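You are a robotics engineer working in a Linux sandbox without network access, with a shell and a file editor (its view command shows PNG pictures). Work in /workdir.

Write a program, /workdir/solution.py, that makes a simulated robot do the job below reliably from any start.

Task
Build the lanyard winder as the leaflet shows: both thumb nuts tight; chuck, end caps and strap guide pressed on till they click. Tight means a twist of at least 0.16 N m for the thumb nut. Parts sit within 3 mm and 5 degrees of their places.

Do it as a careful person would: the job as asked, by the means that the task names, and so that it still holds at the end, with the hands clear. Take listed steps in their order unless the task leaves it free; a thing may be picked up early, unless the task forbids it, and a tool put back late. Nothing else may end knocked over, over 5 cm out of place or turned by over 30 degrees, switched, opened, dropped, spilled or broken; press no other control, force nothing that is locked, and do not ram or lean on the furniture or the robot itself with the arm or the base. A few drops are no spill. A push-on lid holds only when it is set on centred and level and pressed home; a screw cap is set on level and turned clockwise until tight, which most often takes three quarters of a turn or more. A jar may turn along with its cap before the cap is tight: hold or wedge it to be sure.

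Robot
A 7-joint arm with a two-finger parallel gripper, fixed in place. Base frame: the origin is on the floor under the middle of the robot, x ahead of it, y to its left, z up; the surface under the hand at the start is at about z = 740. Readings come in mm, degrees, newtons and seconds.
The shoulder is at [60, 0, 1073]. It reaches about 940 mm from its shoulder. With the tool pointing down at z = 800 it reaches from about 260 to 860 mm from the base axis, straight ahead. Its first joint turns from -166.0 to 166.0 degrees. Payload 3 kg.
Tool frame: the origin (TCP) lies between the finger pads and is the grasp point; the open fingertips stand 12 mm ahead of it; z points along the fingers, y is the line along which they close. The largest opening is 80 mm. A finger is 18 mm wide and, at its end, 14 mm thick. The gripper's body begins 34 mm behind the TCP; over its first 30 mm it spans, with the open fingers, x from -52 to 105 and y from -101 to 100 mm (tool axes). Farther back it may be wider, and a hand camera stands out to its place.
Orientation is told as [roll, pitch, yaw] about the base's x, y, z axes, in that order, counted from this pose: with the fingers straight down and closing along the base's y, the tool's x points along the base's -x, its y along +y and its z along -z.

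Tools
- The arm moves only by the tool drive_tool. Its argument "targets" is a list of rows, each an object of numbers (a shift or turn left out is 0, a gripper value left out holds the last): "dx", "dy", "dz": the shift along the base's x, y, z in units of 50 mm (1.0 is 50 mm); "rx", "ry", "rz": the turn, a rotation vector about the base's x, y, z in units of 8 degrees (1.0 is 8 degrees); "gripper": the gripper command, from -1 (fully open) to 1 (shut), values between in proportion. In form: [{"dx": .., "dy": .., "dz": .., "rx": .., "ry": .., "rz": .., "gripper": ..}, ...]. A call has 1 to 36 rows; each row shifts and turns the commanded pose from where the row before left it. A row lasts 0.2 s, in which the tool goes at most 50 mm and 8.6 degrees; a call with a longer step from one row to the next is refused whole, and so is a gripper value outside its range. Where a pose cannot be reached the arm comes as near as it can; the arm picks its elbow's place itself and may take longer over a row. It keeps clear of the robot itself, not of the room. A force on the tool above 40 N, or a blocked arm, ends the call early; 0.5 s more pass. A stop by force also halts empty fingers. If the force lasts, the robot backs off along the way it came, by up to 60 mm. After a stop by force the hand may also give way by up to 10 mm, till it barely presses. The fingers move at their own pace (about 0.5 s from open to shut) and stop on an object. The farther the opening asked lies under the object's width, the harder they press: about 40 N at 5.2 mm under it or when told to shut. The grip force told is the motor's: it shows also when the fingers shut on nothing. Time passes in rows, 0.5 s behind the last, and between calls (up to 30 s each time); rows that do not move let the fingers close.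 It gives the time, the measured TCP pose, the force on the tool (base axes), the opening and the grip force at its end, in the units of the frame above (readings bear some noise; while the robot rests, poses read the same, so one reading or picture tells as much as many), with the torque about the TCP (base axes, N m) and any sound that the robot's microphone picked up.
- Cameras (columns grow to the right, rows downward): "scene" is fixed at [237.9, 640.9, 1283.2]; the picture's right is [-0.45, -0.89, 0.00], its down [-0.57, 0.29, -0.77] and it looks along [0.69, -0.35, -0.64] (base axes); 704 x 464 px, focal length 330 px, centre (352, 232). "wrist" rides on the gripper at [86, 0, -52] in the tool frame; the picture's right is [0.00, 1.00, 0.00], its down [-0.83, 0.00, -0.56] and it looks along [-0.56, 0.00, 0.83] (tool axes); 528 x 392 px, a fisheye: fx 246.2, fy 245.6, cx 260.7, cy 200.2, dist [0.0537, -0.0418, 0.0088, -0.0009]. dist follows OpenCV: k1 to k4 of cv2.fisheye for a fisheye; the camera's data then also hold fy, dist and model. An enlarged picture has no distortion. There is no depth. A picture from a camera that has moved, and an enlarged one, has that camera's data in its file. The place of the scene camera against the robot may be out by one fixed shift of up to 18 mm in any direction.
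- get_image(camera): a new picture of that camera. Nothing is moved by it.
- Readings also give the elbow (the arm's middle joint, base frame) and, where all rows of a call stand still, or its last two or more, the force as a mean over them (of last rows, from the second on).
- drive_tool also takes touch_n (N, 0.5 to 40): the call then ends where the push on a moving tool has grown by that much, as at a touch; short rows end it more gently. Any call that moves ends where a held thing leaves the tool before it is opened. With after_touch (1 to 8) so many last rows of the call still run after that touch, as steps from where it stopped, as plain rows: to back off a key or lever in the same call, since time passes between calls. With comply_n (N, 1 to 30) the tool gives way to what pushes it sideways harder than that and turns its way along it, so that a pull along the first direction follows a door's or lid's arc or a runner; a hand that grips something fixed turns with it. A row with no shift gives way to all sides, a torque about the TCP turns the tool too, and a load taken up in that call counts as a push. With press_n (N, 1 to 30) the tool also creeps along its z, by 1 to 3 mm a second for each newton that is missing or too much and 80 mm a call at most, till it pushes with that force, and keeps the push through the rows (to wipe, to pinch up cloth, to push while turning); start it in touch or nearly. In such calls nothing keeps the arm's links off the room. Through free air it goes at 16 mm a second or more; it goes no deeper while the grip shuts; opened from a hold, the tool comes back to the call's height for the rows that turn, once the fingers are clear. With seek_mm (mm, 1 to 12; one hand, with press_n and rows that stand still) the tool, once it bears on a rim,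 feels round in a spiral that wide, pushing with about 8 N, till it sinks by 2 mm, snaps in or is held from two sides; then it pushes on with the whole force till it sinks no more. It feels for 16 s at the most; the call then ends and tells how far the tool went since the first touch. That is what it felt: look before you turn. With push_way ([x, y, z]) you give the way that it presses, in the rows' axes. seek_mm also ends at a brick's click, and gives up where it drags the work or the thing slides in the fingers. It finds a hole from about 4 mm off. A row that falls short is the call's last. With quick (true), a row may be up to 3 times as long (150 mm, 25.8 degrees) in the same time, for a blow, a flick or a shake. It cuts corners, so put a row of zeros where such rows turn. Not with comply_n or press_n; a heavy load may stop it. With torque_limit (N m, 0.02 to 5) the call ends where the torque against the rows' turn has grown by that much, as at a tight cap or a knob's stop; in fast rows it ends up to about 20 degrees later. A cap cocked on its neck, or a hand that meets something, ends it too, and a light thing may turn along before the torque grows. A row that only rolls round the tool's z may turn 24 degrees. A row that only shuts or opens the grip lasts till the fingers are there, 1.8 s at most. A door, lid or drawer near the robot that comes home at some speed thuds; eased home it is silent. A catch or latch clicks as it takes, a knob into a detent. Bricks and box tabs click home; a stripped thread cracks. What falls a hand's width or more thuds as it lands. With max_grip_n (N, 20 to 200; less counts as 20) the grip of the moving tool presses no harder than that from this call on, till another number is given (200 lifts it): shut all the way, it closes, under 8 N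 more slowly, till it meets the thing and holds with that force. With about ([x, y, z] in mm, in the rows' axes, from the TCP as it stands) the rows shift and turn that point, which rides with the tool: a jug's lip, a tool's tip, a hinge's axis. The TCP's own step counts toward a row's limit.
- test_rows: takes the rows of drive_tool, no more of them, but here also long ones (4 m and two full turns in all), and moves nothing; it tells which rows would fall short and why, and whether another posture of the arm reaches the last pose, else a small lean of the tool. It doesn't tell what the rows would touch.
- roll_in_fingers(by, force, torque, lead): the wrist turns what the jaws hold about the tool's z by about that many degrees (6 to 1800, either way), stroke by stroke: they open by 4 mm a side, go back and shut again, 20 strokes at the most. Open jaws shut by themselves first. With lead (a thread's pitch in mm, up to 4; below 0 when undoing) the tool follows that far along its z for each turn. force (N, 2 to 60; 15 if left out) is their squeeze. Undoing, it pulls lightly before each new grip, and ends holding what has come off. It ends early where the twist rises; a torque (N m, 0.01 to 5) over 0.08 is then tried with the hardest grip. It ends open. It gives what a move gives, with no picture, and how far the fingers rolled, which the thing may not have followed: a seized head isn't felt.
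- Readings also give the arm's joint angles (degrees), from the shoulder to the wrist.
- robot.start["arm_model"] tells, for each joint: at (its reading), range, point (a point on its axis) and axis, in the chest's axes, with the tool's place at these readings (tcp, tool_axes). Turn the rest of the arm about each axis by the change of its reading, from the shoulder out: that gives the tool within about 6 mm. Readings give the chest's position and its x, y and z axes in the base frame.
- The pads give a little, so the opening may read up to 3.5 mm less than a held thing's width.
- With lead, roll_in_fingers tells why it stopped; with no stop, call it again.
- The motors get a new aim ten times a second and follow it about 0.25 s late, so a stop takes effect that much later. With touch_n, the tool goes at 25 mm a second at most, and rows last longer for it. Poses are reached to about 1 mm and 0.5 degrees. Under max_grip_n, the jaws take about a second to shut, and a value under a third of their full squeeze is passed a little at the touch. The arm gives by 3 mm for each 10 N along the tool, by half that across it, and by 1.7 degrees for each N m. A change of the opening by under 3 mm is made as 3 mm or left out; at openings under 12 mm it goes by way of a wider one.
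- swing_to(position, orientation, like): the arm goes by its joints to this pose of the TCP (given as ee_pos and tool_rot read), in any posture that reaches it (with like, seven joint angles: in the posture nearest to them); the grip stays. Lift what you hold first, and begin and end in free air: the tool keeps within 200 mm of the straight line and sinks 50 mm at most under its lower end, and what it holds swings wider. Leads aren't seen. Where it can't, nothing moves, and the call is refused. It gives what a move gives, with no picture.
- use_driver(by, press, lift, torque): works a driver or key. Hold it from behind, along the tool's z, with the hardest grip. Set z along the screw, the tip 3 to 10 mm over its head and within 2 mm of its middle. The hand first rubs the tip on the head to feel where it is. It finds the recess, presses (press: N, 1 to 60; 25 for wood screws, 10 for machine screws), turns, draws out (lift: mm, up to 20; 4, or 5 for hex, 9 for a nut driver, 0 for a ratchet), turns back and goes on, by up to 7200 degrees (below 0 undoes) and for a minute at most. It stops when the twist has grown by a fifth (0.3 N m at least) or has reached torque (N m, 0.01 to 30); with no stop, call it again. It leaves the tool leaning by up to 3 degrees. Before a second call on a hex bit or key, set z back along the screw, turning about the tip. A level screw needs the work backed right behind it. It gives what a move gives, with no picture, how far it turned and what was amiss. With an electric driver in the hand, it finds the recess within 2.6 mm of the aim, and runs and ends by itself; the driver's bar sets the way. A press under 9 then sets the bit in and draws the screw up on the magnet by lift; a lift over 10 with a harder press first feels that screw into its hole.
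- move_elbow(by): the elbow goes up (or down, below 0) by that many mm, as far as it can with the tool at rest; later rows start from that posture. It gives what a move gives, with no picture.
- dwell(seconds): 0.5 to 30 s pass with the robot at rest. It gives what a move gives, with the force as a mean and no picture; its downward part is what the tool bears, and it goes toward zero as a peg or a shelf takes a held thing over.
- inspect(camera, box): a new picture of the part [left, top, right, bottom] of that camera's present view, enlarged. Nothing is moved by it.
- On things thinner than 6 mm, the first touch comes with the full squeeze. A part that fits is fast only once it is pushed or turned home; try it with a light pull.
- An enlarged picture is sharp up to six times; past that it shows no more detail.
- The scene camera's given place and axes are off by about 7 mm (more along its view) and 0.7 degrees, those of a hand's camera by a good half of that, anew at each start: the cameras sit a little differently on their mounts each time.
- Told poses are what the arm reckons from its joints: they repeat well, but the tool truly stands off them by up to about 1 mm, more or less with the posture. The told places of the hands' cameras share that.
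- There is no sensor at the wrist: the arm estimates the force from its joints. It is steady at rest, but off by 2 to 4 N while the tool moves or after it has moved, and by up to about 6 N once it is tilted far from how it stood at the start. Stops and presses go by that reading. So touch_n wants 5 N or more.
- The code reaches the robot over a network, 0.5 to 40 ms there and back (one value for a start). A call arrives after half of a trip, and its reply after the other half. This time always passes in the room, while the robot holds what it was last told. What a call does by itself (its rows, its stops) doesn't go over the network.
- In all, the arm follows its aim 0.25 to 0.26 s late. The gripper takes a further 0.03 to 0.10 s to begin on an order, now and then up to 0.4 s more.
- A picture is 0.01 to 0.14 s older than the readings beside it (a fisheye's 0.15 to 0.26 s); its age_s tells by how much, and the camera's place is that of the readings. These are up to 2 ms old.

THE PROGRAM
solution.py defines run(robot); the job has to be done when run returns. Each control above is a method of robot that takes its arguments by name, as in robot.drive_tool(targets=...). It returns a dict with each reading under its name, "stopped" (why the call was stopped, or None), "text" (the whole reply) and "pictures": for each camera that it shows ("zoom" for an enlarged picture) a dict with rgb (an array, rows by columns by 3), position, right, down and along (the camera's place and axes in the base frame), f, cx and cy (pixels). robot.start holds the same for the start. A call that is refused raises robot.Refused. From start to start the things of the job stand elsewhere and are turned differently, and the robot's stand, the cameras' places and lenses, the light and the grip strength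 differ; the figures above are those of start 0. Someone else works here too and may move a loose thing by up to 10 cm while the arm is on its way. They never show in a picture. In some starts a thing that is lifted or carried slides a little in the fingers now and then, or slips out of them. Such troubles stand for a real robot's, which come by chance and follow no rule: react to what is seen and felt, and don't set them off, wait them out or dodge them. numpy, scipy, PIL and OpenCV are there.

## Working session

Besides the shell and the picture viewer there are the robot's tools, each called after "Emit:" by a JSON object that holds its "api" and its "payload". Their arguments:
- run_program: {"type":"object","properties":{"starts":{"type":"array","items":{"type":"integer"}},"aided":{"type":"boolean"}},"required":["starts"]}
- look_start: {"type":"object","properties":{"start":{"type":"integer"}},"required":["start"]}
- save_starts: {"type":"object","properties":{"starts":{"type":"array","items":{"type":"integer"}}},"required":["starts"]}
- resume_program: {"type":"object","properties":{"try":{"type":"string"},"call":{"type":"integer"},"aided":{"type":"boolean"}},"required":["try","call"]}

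Start 0 reads:
clock: 0.0
ee_pos: [497.8, -113.9, 1008.9]
tool_rot: [0.0, 0.0, 0.0]
wrist_force: [0.0, 0.0, 0.0]
ft_torque: [0.0, 0.0, 0.0]
gripper_width: 79.9
gripper_force: 0.0
joint angles: [15.6, -13.4, -29.8, 141.5, -8.6, 50.6, -8.1]
elbow: [67.0, -41.0, 1397.1]
chest position: [-0.1, -0.0, 1072.8]
chest axes: [[1.0, 0.0, 0.0], [0.0, 1.0, 0.0], [0.0, 0.0, 1.0]]
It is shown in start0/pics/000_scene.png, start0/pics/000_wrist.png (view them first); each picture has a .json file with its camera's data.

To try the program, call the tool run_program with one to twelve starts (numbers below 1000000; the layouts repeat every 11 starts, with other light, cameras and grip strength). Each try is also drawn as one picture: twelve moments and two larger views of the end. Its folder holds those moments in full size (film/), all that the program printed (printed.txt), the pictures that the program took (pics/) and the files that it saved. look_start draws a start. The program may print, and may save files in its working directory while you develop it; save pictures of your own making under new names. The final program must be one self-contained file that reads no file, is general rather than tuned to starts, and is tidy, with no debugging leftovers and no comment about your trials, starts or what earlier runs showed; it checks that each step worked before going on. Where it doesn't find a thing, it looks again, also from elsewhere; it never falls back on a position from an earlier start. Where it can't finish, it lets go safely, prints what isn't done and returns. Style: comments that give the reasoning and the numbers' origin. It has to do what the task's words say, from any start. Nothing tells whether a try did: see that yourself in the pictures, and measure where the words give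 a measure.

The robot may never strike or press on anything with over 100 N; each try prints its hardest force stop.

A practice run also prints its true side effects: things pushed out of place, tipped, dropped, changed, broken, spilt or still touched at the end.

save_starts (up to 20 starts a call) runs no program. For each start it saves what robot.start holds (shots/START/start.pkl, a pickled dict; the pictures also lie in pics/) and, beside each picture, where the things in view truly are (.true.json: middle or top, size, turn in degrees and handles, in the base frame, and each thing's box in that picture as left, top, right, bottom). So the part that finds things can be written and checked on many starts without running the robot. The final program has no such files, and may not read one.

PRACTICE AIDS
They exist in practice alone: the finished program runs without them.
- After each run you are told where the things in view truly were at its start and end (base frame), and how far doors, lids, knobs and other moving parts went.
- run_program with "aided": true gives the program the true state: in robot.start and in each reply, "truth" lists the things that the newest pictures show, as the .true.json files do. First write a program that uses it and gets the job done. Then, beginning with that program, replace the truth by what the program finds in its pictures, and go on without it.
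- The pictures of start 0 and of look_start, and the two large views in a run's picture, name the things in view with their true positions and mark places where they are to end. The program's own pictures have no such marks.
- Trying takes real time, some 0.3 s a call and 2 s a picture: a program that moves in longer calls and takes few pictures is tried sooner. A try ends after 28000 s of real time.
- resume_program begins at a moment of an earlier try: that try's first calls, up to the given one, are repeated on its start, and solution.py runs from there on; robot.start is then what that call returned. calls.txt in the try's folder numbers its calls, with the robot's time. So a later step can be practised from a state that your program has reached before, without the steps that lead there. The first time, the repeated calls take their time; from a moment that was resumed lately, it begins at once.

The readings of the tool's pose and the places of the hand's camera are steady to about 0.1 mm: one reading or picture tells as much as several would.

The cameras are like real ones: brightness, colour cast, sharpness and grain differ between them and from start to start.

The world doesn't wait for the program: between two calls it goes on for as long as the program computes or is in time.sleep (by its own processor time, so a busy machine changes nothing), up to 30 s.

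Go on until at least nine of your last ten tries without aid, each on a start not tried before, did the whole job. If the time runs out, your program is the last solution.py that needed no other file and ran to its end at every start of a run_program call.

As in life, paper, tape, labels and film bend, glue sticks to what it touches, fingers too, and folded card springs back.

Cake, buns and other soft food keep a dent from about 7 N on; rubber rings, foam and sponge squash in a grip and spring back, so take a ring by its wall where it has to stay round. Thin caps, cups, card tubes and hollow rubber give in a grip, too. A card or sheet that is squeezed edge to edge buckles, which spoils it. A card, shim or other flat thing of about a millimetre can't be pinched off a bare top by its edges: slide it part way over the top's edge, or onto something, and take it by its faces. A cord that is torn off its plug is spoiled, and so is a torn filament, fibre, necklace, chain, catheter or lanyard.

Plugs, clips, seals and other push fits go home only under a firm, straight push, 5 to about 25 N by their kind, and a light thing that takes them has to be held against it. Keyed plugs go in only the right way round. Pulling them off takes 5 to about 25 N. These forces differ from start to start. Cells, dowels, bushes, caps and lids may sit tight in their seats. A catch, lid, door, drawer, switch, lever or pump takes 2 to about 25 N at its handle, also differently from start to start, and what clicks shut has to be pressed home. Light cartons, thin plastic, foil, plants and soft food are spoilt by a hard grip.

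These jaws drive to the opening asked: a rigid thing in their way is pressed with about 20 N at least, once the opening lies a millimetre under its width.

```bash
cd /workdir; ls -laR . | head -50; cat start0/pics/*.json; nproc; free -g; python3 -c "import cv2, scipy, numpy; print(cv2.__version__, scipy.__version__, numpy.__version__)"
```

```text
.:
total 16
drwxr-xr-x  4 agent agent 4096 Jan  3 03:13 .
drwxr-xr-x 22 root  root  4096 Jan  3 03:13 ..
drwxr-xr-x  2 agent agent 4096 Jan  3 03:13 pics
drwxr-xr-x  3 agent agent 4096 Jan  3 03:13 start0

./pics:
total 8
drwxr-xr-x 2 agent agent 4096 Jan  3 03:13 .
drwxr-xr-x 4 agent agent 4096 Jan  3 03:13 ..

./start0:
total 12
drwxr-xr-x 3 agent agent 4096 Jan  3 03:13 .
drwxr-xr-x 4 agent agent 4096 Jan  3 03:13 ..
drwxr-xr-x 2 agent agent 4096 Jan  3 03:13 pics

./start0/pics:
total 752
drwxr-xr-x 2 agent agent   4096 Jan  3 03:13 .
drwxr-xr-x 3 agent agent   4096 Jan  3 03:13 ..
-rw-r--r-- 1 agent agent    193 Jan  1  1970 000_scene.json
-rw-r--r-- 1 agent agent 440411 Jan  1  1970 000_scene.png
-rw-r--r-- 1 agent agent    269 Jan  1  1970 000_wrist.json
-rw-r--r-- 1 agent agent 308012 Jan  1  1970 000_wrist.png
{"position": [237.9, 640.9, 1283.2], "right": [-0.4522, -0.8919, 0.0], "down": [-0.5709, 0.2894, -0.7683], "along": [0.6853, -0.3474, -0.64], "f": 330.1, "cx": 352.0, "cy": 232.0, "age_s": 0.1}{"position": [411.1, -114.2, 1061.9], "right": [-0.0001, 1.0, -0.0006], "down": [0.8285, 0.0004, 0.56], "along": [0.56, -0.0003, -0.8285], "f": 246.2, "cx": 260.7, "cy": 200.2, "fy": 245.6, "dist": [0.0537, -0.0418, 0.0088, -0.0009], "model": "fisheye", "age_s": 0.245}2
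               total        used        free      shared  buff/cache   available
Mem:               3           0           3           0           0           3
Swap:              0           0           0
4.12.0 1.16.1 2.3.5
```

View /workdir/start0/pics/000_scene.png

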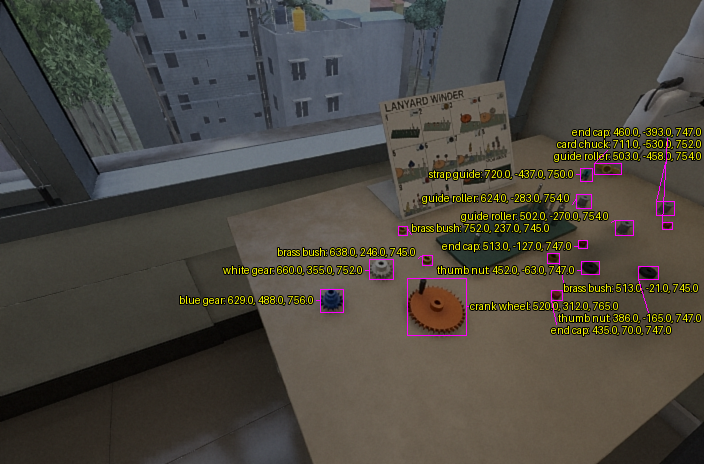

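View /workdir/start0/pics/000_wrist.png

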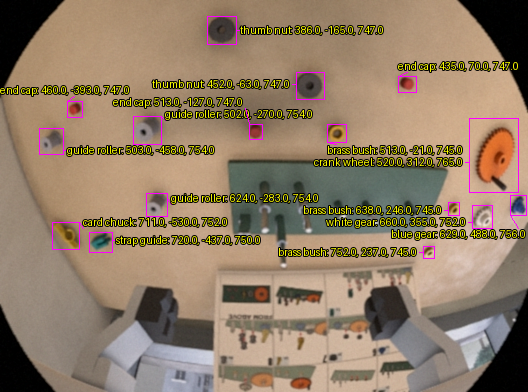

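Emit:
{"api": "save_starts", "payload": {"starts": [0,1,2,3,4,5,6,7,8,9,10]}}

```text
shots/0: start.pkl, pics/000_scene.true.json, pics/000_wrist.true.json
shots/1: start.pkl, pics/000_scene.true.json, pics/000_wrist.true.json
shots/2: start.pkl, pics/000_scene.true.json, pics/000_wrist.true.json
shots/3: start.pkl, pics/000_scene.true.json, pics/000_wrist.true.json
shots/4: start.pkl, pics/000_scene.true.json, pics/000_wrist.true.json
shots/5: start.pkl, pics/000_scene.true.json, pics/000_wrist.true.json
shots/6: start.pkl, pics/000_scene.true.json, pics/000_wrist.true.json
shots/7: start.pkl, pics/000_scene.true.json, pics/000_wrist.true.json
shots/8: start.pkl, pics/000_scene.true.json, pics/000_wrist.true.json
shots/9: start.pkl, pics/000_scene.true.json, pics/000_wrist.true.json
shots/10: start.pkl, pics/000_scene.true.json, pics/000_wrist.true.json
```

```bash
cd /workdir; ls -R shots | head -40; cat shots/0/pics/*.true.json; python3 -c "
import pickle
d=pickle.load(open('shots/0/start.pkl','rb'))
for k,v in d.items():
    if k!='pictures': print(k,v)
for k,v in d['pictures'].items(): print(k,{a:(b if a!='rgb' else b.shape) for a,b in v.items()})
"
```

```text
shots:
0
1
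10
2
3
4
5
6
7
8
9

shots/0:
pics
start.pkl

shots/0/pics:
000_scene.json
000_scene.png
000_scene.true.json
000_wrist.json
000_wrist.png
000_wrist.true.json

shots/1:
pics
start.pkl

shots/1/pics:
000_scene.json
000_scene.png
000_scene.true.json
000_wrist.json
000_wrist.png
000_wrist.true.json

shots/10:
pics
start.pkl
{"time_s": 0.0, "things": [{"name": "brass bush", "centre": [638.0, 246.0, 745.0], "size": [22.0, 22.0, 11.0], "yaw": -23.0, "tilt": 0, "foot_top_z": [740.0, 751.0], "box": [422, 255, 432, 265]}, {"name": "brass bush", "centre": [513.0, -21.0, 745.0], "size": [22.0, 22.0, 11.0], "yaw": -148.0, "tilt": 0, "foot_top_z": [740.0, 751.0], "box": [547, 253, 559, 263]}, {"name": "brass bush", "centre": [752.0, 237.0, 745.0], "size": [22.0, 22.0, 11.0], "yaw": 12.0, "tilt": 0, "foot_top_z": [740.0, 751.0], "box": [398, 226, 407, 235]}, {"name": "crank wheel", "centre": [520.0, 312.0, 765.0], "size": [113.0, 113.0, 50.0], "yaw": -171.0, "tilt": 0, "foot_top_z": [740.0, 790.0], "box": [407, 278, 466, 335]}, {"name": "white gear", "centre": [660.0, 355.0, 752.0], "size": [53.0, 53.0, 24.0], "yaw": 151.0, "tilt": 0, "foot_top_z": [740.0, 764.0], "box": [369, 259, 393, 279]}, {"name": "blue gear", "centre": [629.0, 488.0, 756.0], "size": [47.0, 46.0, 32.0], "yaw": 36.0, "tilt": 0, "foot_top_z": [740.0, 772.0], "box": [320, 289, 343, 312]}, {"name": "guide roller", "centre": [503.0, -458.0, 754.0], "size": [27.0, 27.0, 28.0], "yaw": -123.0, "tilt": 0, "foot_top_z": [740.0, 768.0], "box": [656, 201, 674, 215]}, {"name": "guide roller", "centre": [624.0, -283.0, 754.0], "size": [27.0, 27.0, 28.0], "yaw": 19.0, "tilt": 0, "foot_top_z": [740.0, 768.0], "box": [576, 194, 591, 208]}, {"name": "guide roller", "centre": [502.0, -270.0, 754.0], "size": [27.0, 27.0, 28.0], "yaw":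 95.0, "tilt": 0, "foot_top_z": [740.0, 768.0], "box": [615, 220, 633, 235]}, {"name": "thumb nut", "centre": [386.0, -165.0, 747.0], "size": [30.0, 30.0, 15.0], "yaw": -88.0, "tilt": 0, "foot_top_z": [740.0, 755.0], "box": [638, 266, 658, 279]}, {"name": "thumb nut", "centre": [452.0, -63.0, 747.0], "size": [30.0, 30.0, 15.0], "yaw": 31.0, "tilt": 0, "foot_top_z": [740.0, 755.0], "box": [581, 261, 599, 274]}, {"name": "card chuck", "centre": [711.0, -530.0, 752.0], "size": [26.0, 70.0, 42.0], "yaw": -66.0, "tilt": 108, "foot_top_z": [733.0, 771.0], "box": [594, 163, 621, 174]}, {"name": "end cap", "centre": [435.0, 70.0, 747.0], "size": [16.0, 16.0, 14.0], "yaw": 94.0, "tilt": 0, "foot_top_z": [740.0, 754.0], "box": [551, 290, 562, 300]}, {"name": "end cap", "centre": [513.0, -127.0, 747.0], "size": [16.0, 16.0, 14.0], "yaw": -100.0, "tilt": 0, "foot_top_z": [740.0, 754.0], "box": [578, 240, 587, 248]}, {"name": "end cap", "centre": [460.0, -393.0, 747.0], "size": [16.0, 16.0, 14.0], "yaw": -166.0, "tilt": 0, "foot_top_z": [740.0, 754.0], "box": [662, 222, 672, 229]}, {"name": "strap guide", "centre": [720.0, -437.0, 750.0], "size": [20.0, 20.0, 42.0], "yaw": 114.0, "tilt": 90, "foot_top_z": [740.0, 760.0], "box": [580, 168, 592, 181]}]}{"time_s": 0.0, "things": [{"name": "brass bush", "centre": [638.0, 246.0, 745.0], "size": [22.0, 22.0, 11.0], "yaw": -23.0, "tilt": 0, "foot_top_z": [740.0, 751.0], "box": [448, 202, 459, 215]}, {"name": "brass bush", "centre": [513.0, -21.0, 745.0], "size": [22.0, 22.0, 11.0], "yaw": -148.0, "tilt": 0, "foot_top_z": [740.0, 751.0], "box": [327, 124, 346, 142]}, {"name": "brass bush", "centre": [752.0, 237.0, 745.0], "size": [22.0, 22.0, 11.0], "yaw": 12.0, "tilt": 0, "foot_top_z": [740.0, 751.0], "box": [423, 246, 434, 258]}, {"name":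 "crank wheel", "centre": [520.0, 312.0, 765.0], "size": [113.0, 113.0, 50.0], "yaw": -171.0, "tilt": 0, "foot_top_z": [740.0, 790.0], "box": [469, 118, 518, 192]}, {"name": "white gear", "centre": [660.0, 355.0, 752.0], "size": [53.0, 53.0, 24.0], "yaw": 151.0, "tilt": 0, "foot_top_z": [740.0, 764.0], "box": [472, 205, 492, 228]}, {"name": "blue gear", "centre": [629.0, 488.0, 756.0], "size": [47.0, 46.0, 32.0], "yaw": 36.0, "tilt": 0, "foot_top_z": [740.0, 772.0], "box": [510, 195, 526, 215]}, {"name": "guide roller", "centre": [503.0, -458.0, 754.0], "size": [27.0, 27.0, 28.0], "yaw": -123.0, "tilt": 0, "foot_top_z": [740.0, 768.0], "box": [39, 128, 63, 154]}, {"name": "guide roller", "centre": [624.0, -283.0, 754.0], "size": [27.0, 27.0, 28.0], "yaw": 19.0, "tilt": 0, "foot_top_z": [740.0, 768.0], "box": [146, 193, 167, 216]}, {"name": "guide roller", "centre": [502.0, -270.0, 754.0], "size": [27.0, 27.0, 28.0], "yaw": 95.0, "tilt": 0, "foot_top_z": [740.0, 768.0], "box": [133, 116, 161, 144]}, {"name": "thumb nut", "centre": [386.0, -165.0, 747.0], "size": [30.0, 30.0, 15.0], "yaw": -88.0, "tilt": 0, "foot_top_z": [740.0, 755.0], "box": [207, 16, 236, 44]}, {"name": "thumb nut", "centre": [452.0, -63.0, 747.0], "size": [30.0, 30.0, 15.0], "yaw": 31.0, "tilt": 0, "foot_top_z": [740.0, 755.0], "box": [296, 72, 324, 99]}, {"name": "card chuck", "centre": [711.0, -530.0, 752.0], "size": [26.0, 70.0, 42.0], "yaw": -66.0, "tilt": 108, "foot_top_z": [733.0, 771.0], "box": [52, 222, 79, 249]}, {"name": "end cap", "centre": [435.0, 70.0, 747.0], "size": [16.0, 16.0, 14.0], "yaw": 94.0, "tilt": 0, "foot_top_z": [740.0, 754.0], "box": [398, 76, 416, 92]}, {"name": "end cap", "centre": [513.0, -127.0, 747.0], "size": [16.0, 16.0, 14.0], "yaw": -100.0, "tilt": 0, "foot_top_z": [740.0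, 754.0], "box": [249, 124, 262, 139]}, {"name": "end cap", "centre": [460.0, -393.0, 747.0], "size": [16.0, 16.0, 14.0], "yaw": -166.0, "tilt": 0, "foot_top_z": [740.0, 754.0], "box": [67, 101, 82, 117]}, {"name": "strap guide", "centre": [720.0, -437.0, 750.0], "size": [20.0, 20.0, 42.0], "yaw": 114.0, "tilt": 90, "foot_top_z": [740.0, 760.0], "box": [89, 232, 112, 252]}]}stopped None
text clock: 0.0
ee_pos: [497.8, -113.9, 1008.9]
tool_rot: [0.0, 0.0, 0.0]
wrist_force: [0.0, 0.0, 0.0]
ft_torque: [0.0, 0.0, 0.0]
gripper_width: 79.9
gripper_force: 0.0
joint angles: [15.6, -13.4, -29.8, 141.5, -8.6, 50.6, -8.1]
elbow: [67.0, -41.0, 1397.1]
chest position: [-0.1, -0.0, 1072.8]
chest axes: [[1.0, 0.0, 0.0], [0.0, 1.0, 0.0], [0.0, 0.0, 1.0]]
clock 0.0
ee_pos [497.8, -113.9, 1008.9]
tool_rot [0.0, 0.0, 0.0]
wrist_force [0.0, 0.0, 0.0]
ft_torque [0.0, 0.0, 0.0]
gripper_width 79.9
gripper_force 0.0
joint angles [15.6, -13.4, -29.8, 141.5, -8.6, 50.6, -8.1]
elbow [67.0, -41.0, 1397.1]
chest position [-0.1, -0.0, 1072.8]
chest axes [[1.0, 0.0, 0.0], [0.0, 1.0, 0.0], [0.0, 0.0, 1.0]]
arm_model {'at': [15.6, -13.44, -29.84, 141.47, -8.63, 50.6, -8.08], 'range': [[-164.0, 164.0], [-99.0, 99.0], [-164.0, 164.0], [6.0, 174.0], [-164.0, 164.0], [-33.0, 179.0], [-209.0, 119.0]], 'point': [[60.0, 0.0, 0.0], [60.0, 0.0, 0.0], [-10.7, -19.8, 307.3], [67.4, -40.6, 324.0], [410.6, -101.6, 143.0], [410.6, -101.6, 143.0], [497.6, -114.0, 36.0]], 'axis': [[0.0, 0.0, 1.0], [-0.269, 0.9631, 0.0], [-0.2238, -0.0625, 0.9726], [0.2328, 0.9656, 0.1156], [0.7647, -0.1083, -0.6353], [0.14, 0.9902, -0.0002], [-0.0006, -0.0002, -1.0]], 'slides': [False, False, False, False, False, False, False], 'tcp': [497.6, -114.0, -64.0], 'tool_axes': [[-1.0, -0.0005, 0.0006], [-0.0005, 1.0, -0.0002], [-0.0006, -0.0002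, -1.0]]}
scene {'position': array([ 237.9,  640.9, 1283.2]), 'right': array([-0.4522, -0.8919,  0.    ]), 'down': array([-0.5709,  0.2894, -0.7683]), 'along': array([ 0.6853, -0.3474, -0.64  ]), 'f': 330.1, 'cx': 352.0, 'cy': 232.0, 'age_s': 0.1, 'rgb': (464, 704, 3)}
wrist {'position': array([ 411.1, -114.2, 1061.9]), 'right': array([-1.e-04,  1.e+00, -6.e-04]), 'down': array([8.285e-01, 4.000e-04, 5.600e-01]), 'along': array([ 5.600e-01, -3.000e-04, -8.285e-01]), 'f': 246.2, 'cx': 260.7, 'cy': 200.2, 'fy': 245.6, 'dist': array([ 0.0537, -0.0418,  0.0088, -0.0009]), 'model': 'fisheye', 'age_s': 0.245, 'rgb': (392, 528, 3)}
```

```bash
cd /workdir; mkdir -p v; python3 -c "
import pickle,json,cv2,numpy as np
ims=[];ws=[]
for s in range(11):
    d=pickle.load(open(f'shots/{s}/start.pkl','rb'))
    print(s,d['ee_pos'],d['tool_rot'],d['joint angles'],d['chest position'],d['pictures']['scene']['position'],d['pictures']['scene']['f'],d['pictures']['wrist']['f'],d['pictures']['wrist']['position'])
    T={}
    for c in ['scene','wrist']:
        for t in json.load(open(f'shots/{s}/pics/000_{c}.true.json'))['things']:
            T[(t['name'],tuple(t['centre']))]=t
    print('   ',len(T),'; '.join(f\"{t['name'][:7]} {t['centre'][0]:.0f},{t['centre'][1]:.0f},{t['centre'][2]:.0f}\"+(f\" y{t['yaw']} t{t['tilt']}\" if t['tilt'] else '') for t in T.values()))
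    ims.append(d['pictures']['scene']['rgb']);ws.append(d['pictures']['wrist']['rgb'])
ims.append(ims[0]*0);ws.append(ws[0]*0)
cv2.imwrite('v/scenes.png',np.vstack([np.hstack(ims[i*3:i*3+3]) for i in range(4)])[...,::-1])
cv2.imwrite('v/wrists.png',np.vstack([np.hstack(ws[i*3:i*3+3]) for i in range(4)])[...,::-1])
"
```

```text
0 [497.8, -113.9, 1008.9] [0.0, 0.0, 0.0] [15.6, -13.4, -29.8, 141.5, -8.6, 50.6, -8.1] [-0.1, -0.0, 1072.8] [ 237.9  640.9 1283.2] 330.1 246.2 [ 411.1 -114.2 1061.9]
    16 brass b 638,246,745; brass b 513,-21,745; brass b 752,237,745; crank w 520,312,765; white g 660,355,752; blue ge 629,488,756; guide r 503,-458,754; guide r 624,-283,754; guide r 502,-270,754; thumb n 386,-165,747; thumb n 452,-63,747; card ch 711,-530,752 y-66.0 t108; end cap 435,70,747; end cap 513,-127,747; end cap 460,-393,747; strap g 720,-437,750 y114.0 t90
1 [550.0, -15.5, 1016.2] [0.0, 0.0, 0.0] [4.1, -6.0, -5.8, 134.2, -0.8, 51.7, -1.2] [-0.0, -0.0, 1073.0] [  60.4  633.4 1442.6] 346.4 246.2 [ 463.3  -15.2 1068.9]
    16 brass b 437,208,745; brass b 569,447,745; brass b 517,569,745; crank w 754,483,765; white g 606,541,752; blue ge 415,379,756; guide r 433,-177,754; guide r 717,28,754; guide r 606,-189,754; thumb n 474,40,747; thumb n 786,-261,747; card ch 431,-54,752 y-126.0 t108; end cap 501,151,747; end cap 534,-77,747; end cap 605,-142,747; strap g 755,-124,750 y-95.0 t90
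2 [501.7, -164.8, 1080.9] [0.0, 0.0, -0.1] [10.8, -15.5, -29.5, 131.9, -8.5, 61.9, -13.7] [0.1, -0.0, 1073.0] [ 221.2 -636.3 1278.7] 235.9 246.2 [ 415.8 -164.7 1132.7]
    16 brass b 593,-134,745; brass b 617,21,745; brass b 917,-36,745; crank w 857,-140,765; white g 621,-78,752; blue ge 716,-172,756; guide r 622,-471,754; guide r 506,-632,754; guide r 390,-258,754; thumb n 124,-614,747; thumb n 478,-233,747; card ch 361,-640,752 y-38.0 t108; end cap 312,-481,747; end cap 422,-585,747; end cap 336,-509,747; strap g 408,-691,750 y32.0 t90
3 [195.1, -464.9, 1049.0] [0.1, 0.0, 0.0] [-71.9, -9.3, -1.8, 132.6, -0.4, 56.8, -73.5] [-0.1, 0.1, 1072.9] [ 398.3 -642.6 1434.9] 343.0 246.2 [ 108.6 -465.3 1102.1]
    16 brass b 698,-100,745; brass b 548,-237,745; brass b 398,-309,745; crank w 902,-291,765; white g 807,-47,752; blue ge 619,-161,756; guide r 580,-554,754; guide r 441,-635,754; guide r 312,-376,754; thumb n 211,-453,747; thumb n 344,-536,747; card ch 288,-814,752 y18.0 t108; end cap 360,-601,747; end cap 275,-501,747; end cap 451,-702,747; strap g 160,-728,750 y-157.0 t90
4 [299.3, -270.0, 995.3] [0.0, 0.0, 0.0] [-45.5, -27.3, -3.1, 158.2, -1.9, 49.1, -47.0] [0.1, 0.1, 1073.0] [  67.6  487.9 1285.9] 350.8 246.2 [ 212.6 -270.1 1048.5]
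    16 brass b 463,216,745; brass b 441,11,745; brass b 718,268,745; crank w 824,417,765; white g 580,412,752; blue ge 573,554,756; guide r 785,-166,754; guide r 642,-195,754; guide r 589,-213,754; thumb n 495,-73,747; thumb n 665,-433,747; card ch 471,-294,752 y165.0 t108; end cap 762,17,747; end cap 744,-103,747; end cap 561,-410,747; strap g 698,-365,750 y38.0 t90
5 [376.0, 415.4, 1042.8] [0.1, -0.1, 0.0] [52.3, -2.7, 0.5, 126.1, 0.0, 56.4, 52.8] [-0.2, -0.1, 1073.0] [ 396.9  495.3 1434.4] 288.7 246.2 [ 289.   415.4 1095.6]
    16 brass b 636,551,745; brass b 459,293,745; brass b 746,234,745; crank w 792,485,765; white g 483,427,752; blue ge 621,618,756; guide r 519,-79,754; guide r 729,-69,754; guide r 632,-277,754; thumb n 617,-150,747; thumb n 464,-264,747; card ch 448,-126,752 y15.0 t108; end cap 733,69,747; end cap 731,18,747; end cap 596,-72,747; strap g 691,-293,750 y38.0 t90
6 [467.3, 130.6, 1027.7] [0.0, 0.0, 0.0] [16.7, -17.6, 1.1, 144.5, 0.4, 53.1, 17.5] [0.2, -0.1, 1073.1] [  60.6  481.3 1286.2] 300.4 246.2 [ 380.6  130.4 1080.5]
    16 brass b 502,55,745; brass b 442,195,745; brass b 536,440,745; crank w 738,415,765; white g 591,271,752; blue ge 503,303,756; guide r 618,-254,754; guide r 703,-219,754; guide r 492,-298,754; thumb n 737,-287,747; thumb n 395,-285,747; card ch 508,-488,752 y81.0 t108; end cap 535,-238,747; end cap 526,-388,747; strap g 653,-328,750 y72.0 t90; winder  620,10,795
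7 [407.1, 269.6, 1063.7] [-0.1, 0.0, 0.0] [37.5, -18.1, 0.3, 139.3, 0.1, 58.8, 37.7] [-0.1, 0.1, 1073.0] [  63.3  635.3 1282.9] 309.1 246.2 [ 320.3  269.2 1116.4]
    16 brass b 470,515,745; brass b 506,334,745; brass b 731,357,745; crank w 636,556,765; white g 409,427,752; blue ge 449,656,756; guide r 729,214,754; guide r 464,277,754; guide r 744,46,754; thumb n 486,118,747; thumb n 606,-144,747; card ch 688,-178,752 y-29.0 t108; end cap 740,157,747; end cap 738,119,747; end cap 624,-258,747; strap g 676,-298,750 y-123.0 t90
8 [415.3, -205.1, 1059.1] [0.0, 0.0, 0.0] [-7.2, -24.8, -21.6, 144.4, -10.3, 59.4, -21.6] [-0.0, 0.0, 1073.1] [ 409.7 -640.9 1437.5] 243.5 246.2 [ 329.1 -205.  1111.8]
    16 brass b 625,-52,745; brass b 775,-41,745; brass b 553,-131,745; crank w 900,-221,765; white g 889,-15,752; blue ge 707,74,756; guide r 718,-373,754; guide r 382,-632,754; guide r 416,-532,754; thumb n 472,-211,747; thumb n 339,-347,747; card ch 337,-703,752 y143.0 t108; end cap 673,-441,747; end cap 458,-642,747; end cap 467,-495,747; strap g 205,-548,750 y43.0 t90
9 [389.9, -336.0, 1024.5] [0.0, -0.1, 0.0] [-43.1, -9.9, -2.4, 137.2, -0.5, 52.6, -45.1] [-0.1, -0.1, 1072.9] [ 227.6  628.3 1287.5] 305.2 246.2 [ 303.3 -336.1 1077.2]
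    16 brass b 501,84,745; brass b 699,534,745; brass b 644,344,745; crank w 488,281,765; white g 851,361,752; blue ge 720,320,756; guide r 842,-310,754; guide r 665,-221,754; guide r 556,-222,754; thumb n 781,81,747; thumb n 728,-279,747; card ch 585,-438,752 y-58.0 t108; end cap 508,21,747; end cap 515,-154,747; end cap 668,-363,747; strap g 649,-275,750 y31.0 t90
10 [417.4, 247.4, 1033.9] [0.0, 0.0, 0.0] [33.2, -16.9, 1.5, 142.8, 0.5, 54.0, 34.3] [-0.1, 0.2, 1073.1] [  64.1  637.3 1282. ] 333.4 246.2 [ 330.9  247.5 1086.4]
    16 brass b 607,547,745; brass b 538,493,745; brass b 456,294,745; crank w 725,449,765; white g 380,281,752; blue ge 709,601,756; guide r 722,-123,754; guide r 663,-122,754; guide r 745,69,754; thumb n 402,-230,747; thumb n 511,60,747; card ch 760,-228,752 y-158.0 t108; end cap 492,-20,747; end cap 472,-138,747; end cap 461,-243,747; strap g 657,-211,750 y-146.0 t90
```

View /workdir/v/scenes.png

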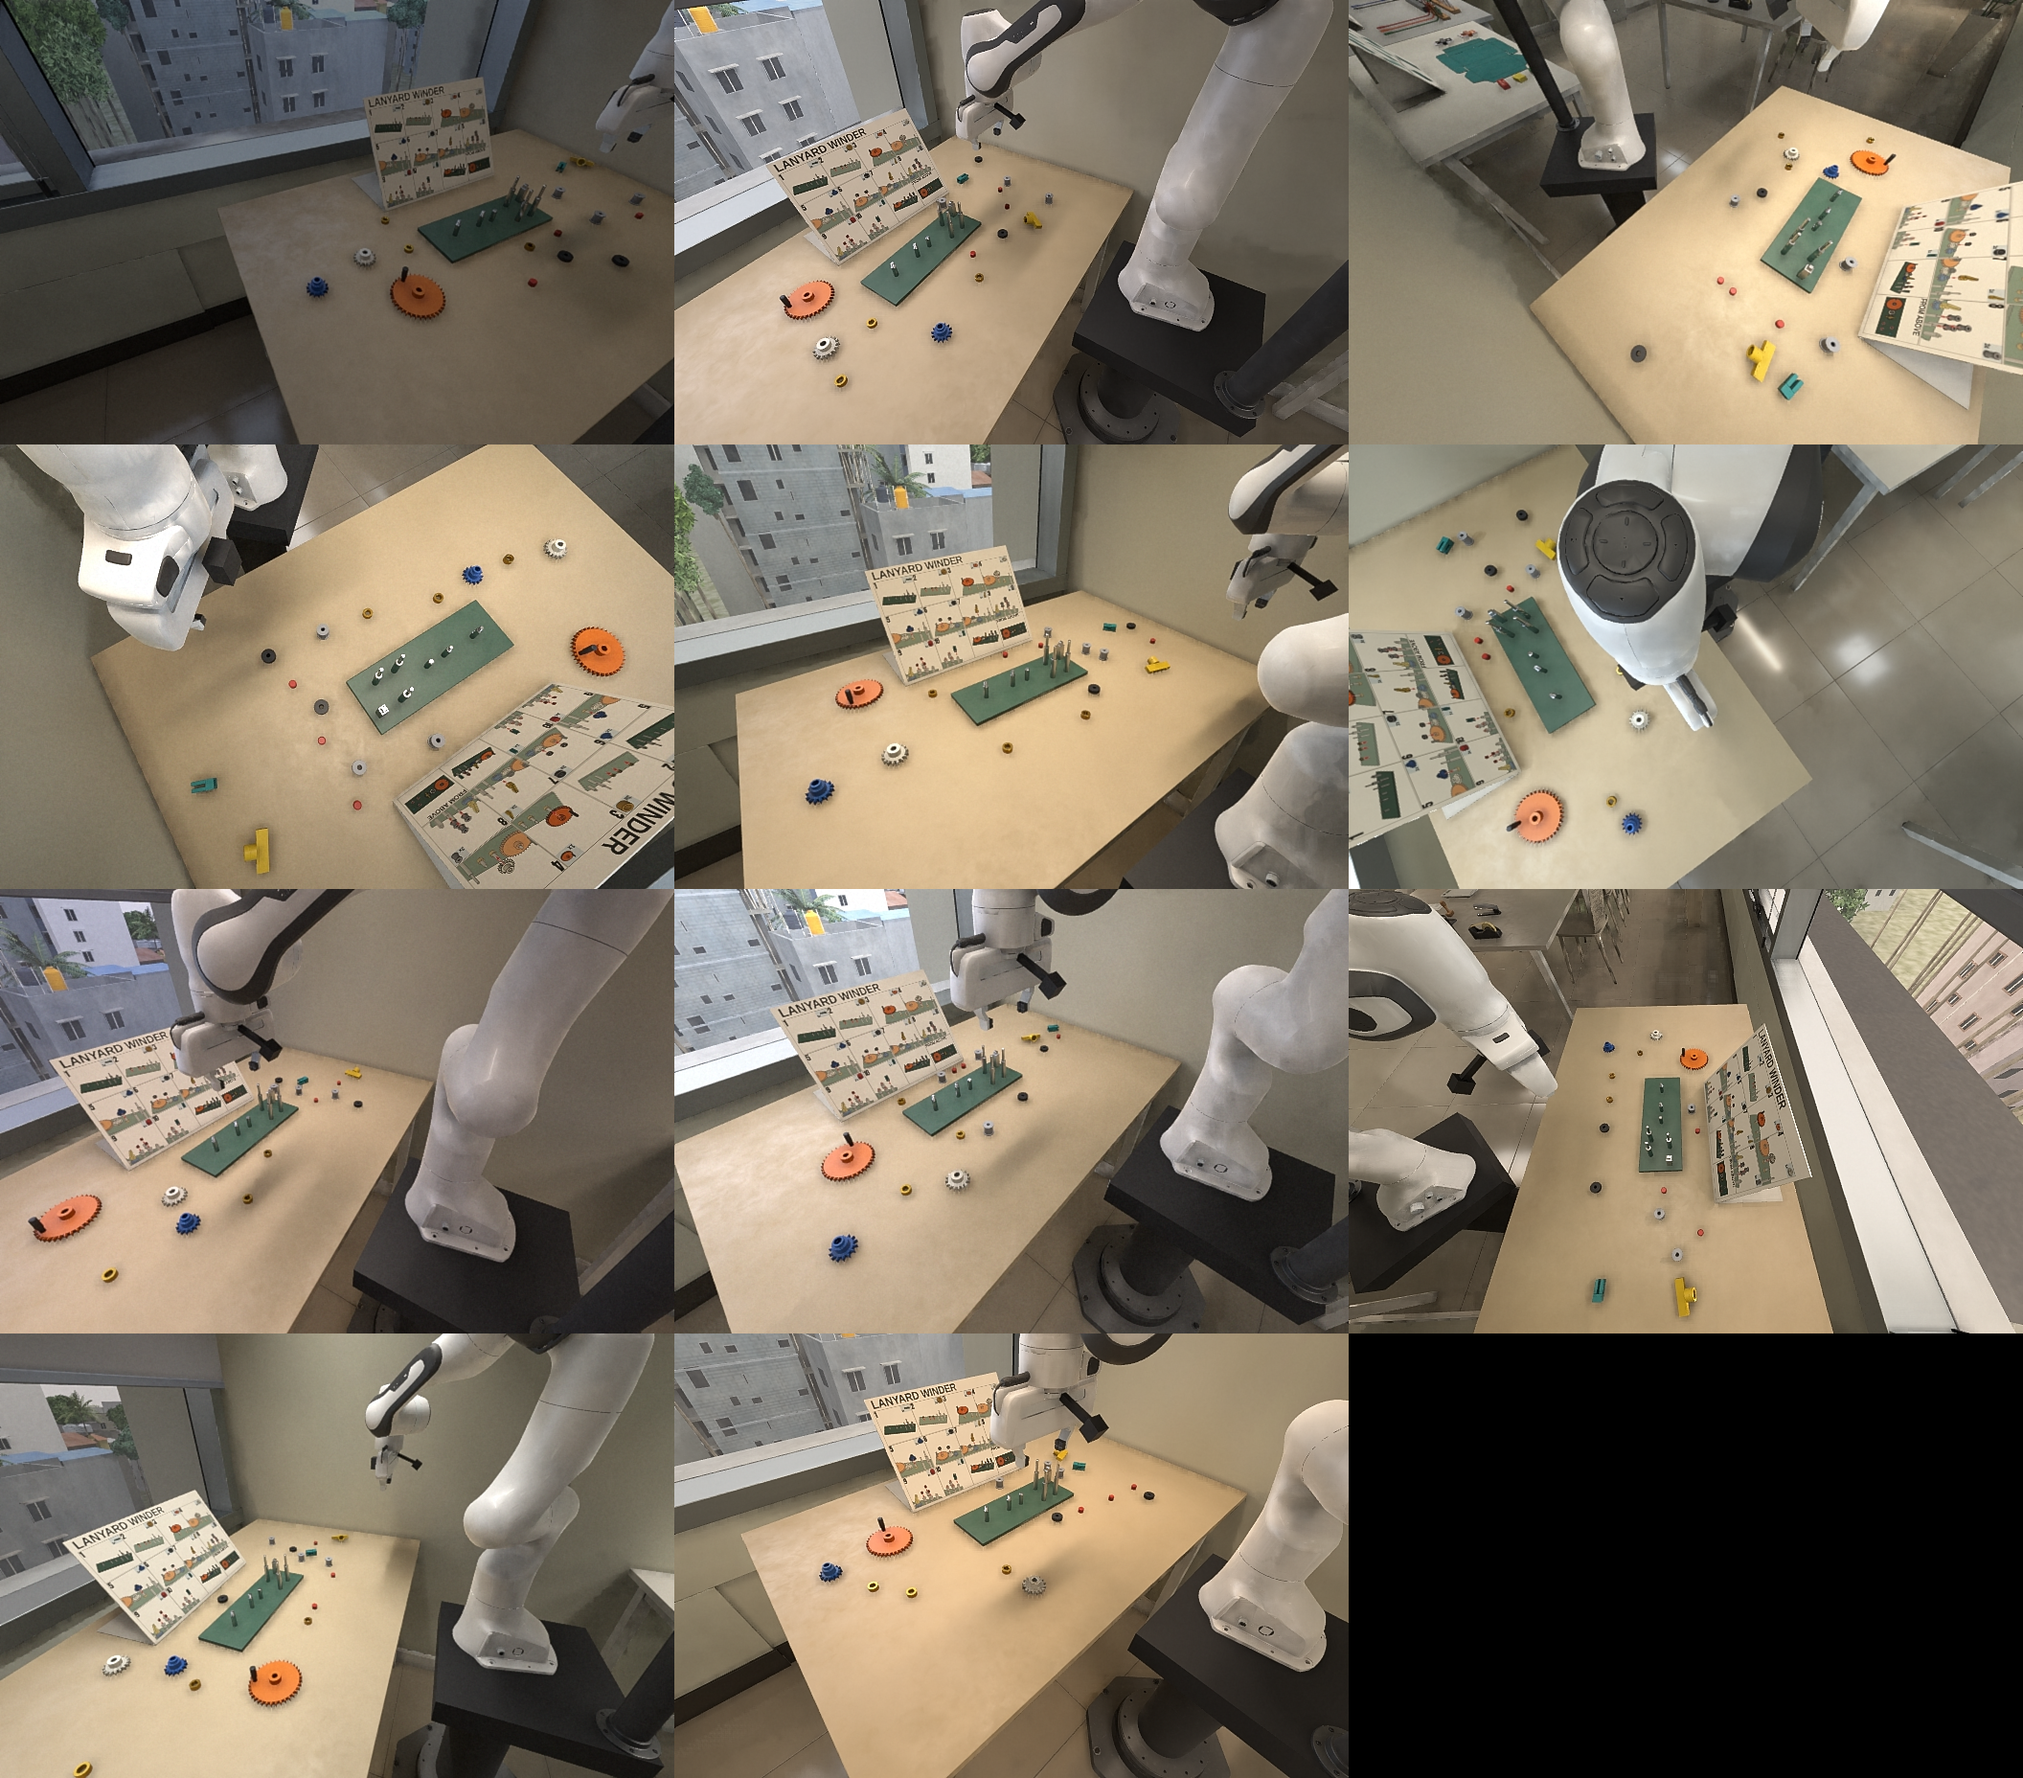

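View /workdir/v/wrists.png

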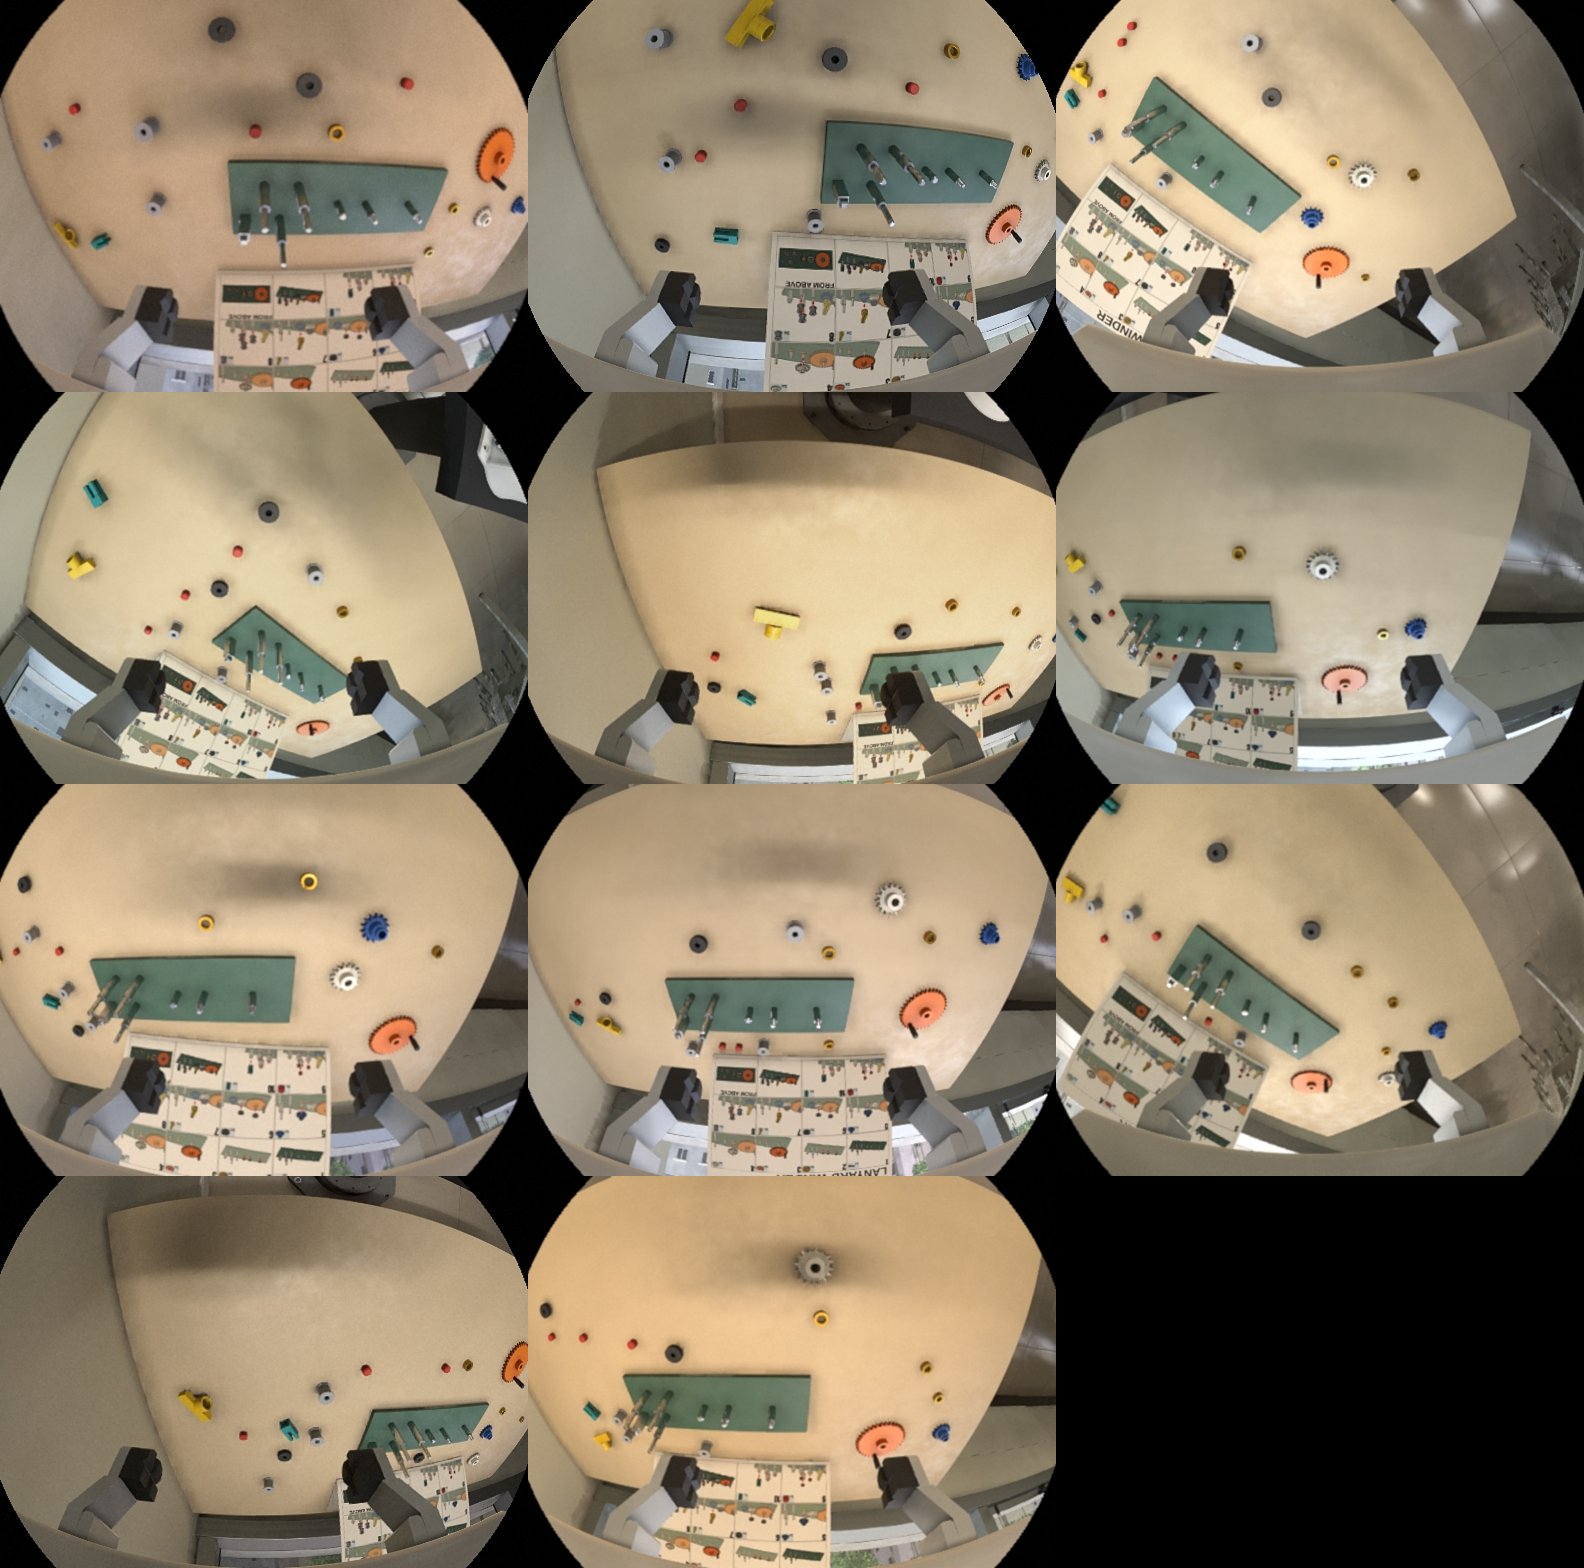

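```bash
cd /workdir; grep -o '"name": "winder[^}]*}' shots/*/pics/*.true.json; cat > solution.py <<'EOF'
import numpy as np, cv2
from scipy.spatial.transform import Rotation as Rot
def save(r,name,cam='zoom'):
    p=r['pictures'][cam]
    cv2.imwrite(name+'.png',p['rgb'][...,::-1])
    print(name,{a:(b if a!='rgb' else b.shape) for a,b in p.items()})
def run(robot):
    print([a for a in dir(robot) if not a.startswith('_')])
    r=robot.inspect(camera='scene',box=[90,110,320,280]); save(r,'leaf_scene'); print(r['text'])
    r=robot.drive_tool(targets=[dict(dx=0.0,dy=0.8,dz=0,ry=-0.6)]*5)
    print(r['text'],r.keys(),r['pictures'].keys())
    r=robot.get_image(camera='wrist'); save(r,'w1','wrist')
    r=robot.inspect(camera='wrist',box=[130,130,400,350]); save(r,'leaf_wrist')
    for i,b in enumerate([[150,170,280,260],[250,170,380,260],[150,240,280,330],[250,240,380,330]]):
        r=robot.inspect(camera='wrist',box=b); save(r,'leaf_wrist%d'%i)
    print(r.get('truth'))
EOF
```

```text
shots/6/pics/000_scene.true.json:"name": "winder base", "centre": [620.0, 10.0, 795.0], "size": [350.0, 130.0, 110.0], "yaw": -90.0, "tilt": 0, "foot_top_z": [740.0, 850.0], "box": [189, 203, 312, 302]}
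shots/6/pics/000_wrist.true.json:"name": "winder base", "centre": [620.0, 10.0, 795.0], "size": [350.0, 130.0, 110.0], "yaw": -90.0, "tilt": 0, "foot_top_z": [740.0, 850.0], "box": [87, 170, 296, 267]}
```

Emit:
{"api": "run_program", "payload": {"starts": [1], "aided": true}}

```text
start 1: the program ran to its end; ended at 2 s after 8 calls; force stops 0; side effects: none; picture: runs/002_start1/film.png
truly, at the start (base frame, mm): brass bush middle [437.0, 208.0, 745.0], turned -130.0 degrees; brass bush middle [569.0, 447.0, 745.0], turned 99.0 degrees; brass bush middle [517.0, 569.0, 745.0], turned -160.0 degrees; crank wheel middle [754.0, 483.0, 765.0], turned -113.0 degrees; white gear middle [606.0, 541.0, 752.0], turned -12.0 degrees; blue gear middle [415.0, 379.0, 756.0], turned 137.0 degrees; guide roller middle [433.0, -177.0, 754.0], turned -21.0 degrees; guide roller middle [717.0, 28.0, 754.0], turned 93.0 degrees; guide roller middle [606.0, -189.0, 754.0], turned -60.0 degrees; thumb nut middle [474.0, 40.0, 747.0], turned -137.0 degrees; thumb nut middle [786.0, -261.0, 747.0], turned -19.0 degrees; card chuck middle [431.0, -54.0, 752.0], turned -126.0 degrees; end cap middle [501.0, 151.0, 747.0], turned -123.0 degrees; end cap middle [534.0, -77.0, 747.0], turned -105.0 degrees; end cap middle [605.0, -142.0, 747.0], turned 153.0 degrees; strap guide middle [755.0, -124.0, 750.0], turned -95.0 degrees
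truly, at the end (base frame, mm): brass bush middle [437.0, 208.0, 745.0], turned -130.0 degrees; brass bush middle [569.0, 447.0, 745.0], turned 99.0 degrees; brass bush middle [517.0, 569.0, 745.0], turned -160.0 degrees; crank wheel middle [754.0, 483.0, 765.0], turned -113.0 degrees; white gear middle [606.0, 541.0, 752.0], turned -12.0 degrees; blue gear middle [415.0, 379.0, 756.0], turned 137.0 degrees; guide roller middle [433.0, -177.0, 754.0], turned -21.0 degrees; guide roller middle [717.0, 28.0, 754.0], turned 93.0 degrees; guide roller middle [606.0, -189.0, 754.0], turned -60.0 degrees; thumb nut middle [474.0, 40.0, 747.0], turned -137.0 degrees; thumb nut middle [786.0, -261.0, 747.0], turned -19.0 degrees; card chuck middle [431.0, -54.0, 752.0], turned -126.0 degrees; end cap middle [501.0, 151.0, 747.0], turned -123.0 degrees; end cap middle [534.0, -77.0, 747.0], turned -105.0 degrees; end cap middle [605.0, -142.0, 747.0], turned 153.0 degrees; strap guide middle [755.0, -124.0, 750.0], turned -95.0 degrees
 449.1,  184.9, 1028.8]), 'right': array([ 5.e-04,  1.e+00, -5.e-04]), 'down': array([5.263e-01, 1.000e-04, 8.503e-01]), 'along': array([ 8.503e-01, -7.000e-04, -5.263e-01]), 'f': 848.8, 'cx': 40.0, 'cy': -71.6, 'age_s': 0.171, 'rgb': (528, 528, 3)}
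[{'name': 'brass bush', 'centre': [437.0, 208.0, 745.0], 'size': [22.0, 22.0, 11.0], 'yaw': -130.0, 'tilt': 0, 'foot_top_z': [740.0, 751.0]}, {'name': 'brass bush', 'centre': [569.0, 447.0, 745.0], 'size': [22.0, 22.0, 11.0], 'yaw': 99.0, 'tilt': 0, 'foot_top_z': [740.0, 751.0]}, {'name': 'brass bush', 'centre': [517.0, 569.0, 745.0], 'size': [22.0, 22.0, 11.0], 'yaw': -160.0, 'tilt': 0, 'foot_top_z': [740.0, 751.0]}, {'name': 'crank wheel', 'centre': [754.0, 483.0, 765.0], 'size': [113.0, 113.0, 50.0], 'yaw': -113.0, 'tilt': 0, 'foot_top_z': [740.0, 790.0]}, {'name': 'white gear', 'centre': [606.0, 541.0, 752.0], 'size': [53.0, 53.0, 24.0], 'yaw': -12.0, 'tilt': 0, 'foot_top_z': [740.0, 764.0]}, {'name': 'blue gear', 'centre': [415.0, 379.0, 756.0], 'size': [47.0, 46.0, 32.0], 'yaw': 137.0, 'tilt': 0, 'foot_top_z': [740.0, 772.0]}, {'name': 'guide roller', 'centre': [433.0, -177.0, 754.0], 'size': [27.0, 27.0, 28.0], 'yaw': -21.0, 'tilt': 0, 'foot_top_z': [740.0, 768.0]}, {'name': 'guide roller', 'centre': [717.0, 28.0, 754.0], 'size': [27.0, 27.0, 28.0], 'yaw': 93.0, 'tilt': 0, 'foot_top_z': [740.0, 768.0]}, {'name': 'guide roller', 'centre': [606.0, -189.0, 754.0], 'size': [27.0, 27.0, 28.0], 'yaw': -60.0, 'tilt': 0, 'foot_top_z': [740.0, 768.0]}, {'name': 'thumb nut', 'centre': [474.0, 40.0, 747.0], 'size': [30.0, 30.0, 15.0], 'yaw': -137.0, 'tilt': 0, 'foot_top_z': [740.0, 755.0]}, {'name': 'thumb nut', 'centre': [786.0, -261.0, 747.0], 'size': [30.0, 30.0, 15.0], 'yaw': -19.0, 'tilt': 0, 'foot_top_z': [740.0, 755.0]}, {'name': 'card chuck', 'centre': [431.0, -54.0, 752.0], 'size': [26.0, 70.0, 42.0], 'yaw': -126.0, 'tilt': 108, 'foot_top_z': [733.0, 771.0]}, {'name': 'end cap', 'centre': [501.0, 151.0, 747.0], 'size': [16.0, 16.0, 14.0], 'yaw': -123.0, 'tilt': 0, 'foot_top_z':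 [740.0, 754.0]}, {'name': 'end cap', 'centre': [534.0, -77.0, 747.0], 'size': [16.0, 16.0, 14.0], 'yaw': -105.0, 'tilt': 0, 'foot_top_z': [740.0, 754.0]}, {'name': 'end cap', 'centre': [605.0, -142.0, 747.0], 'size': [16.0, 16.0, 14.0], 'yaw': 153.0, 'tilt': 0, 'foot_top_z': [740.0, 754.0]}, {'name': 'strap guide', 'centre': [755.0, -124.0, 750.0], 'size': [20.0, 20.0, 42.0], 'yaw': -95.0, 'tilt': 90, 'foot_top_z': [740.0, 760.0]}]
```

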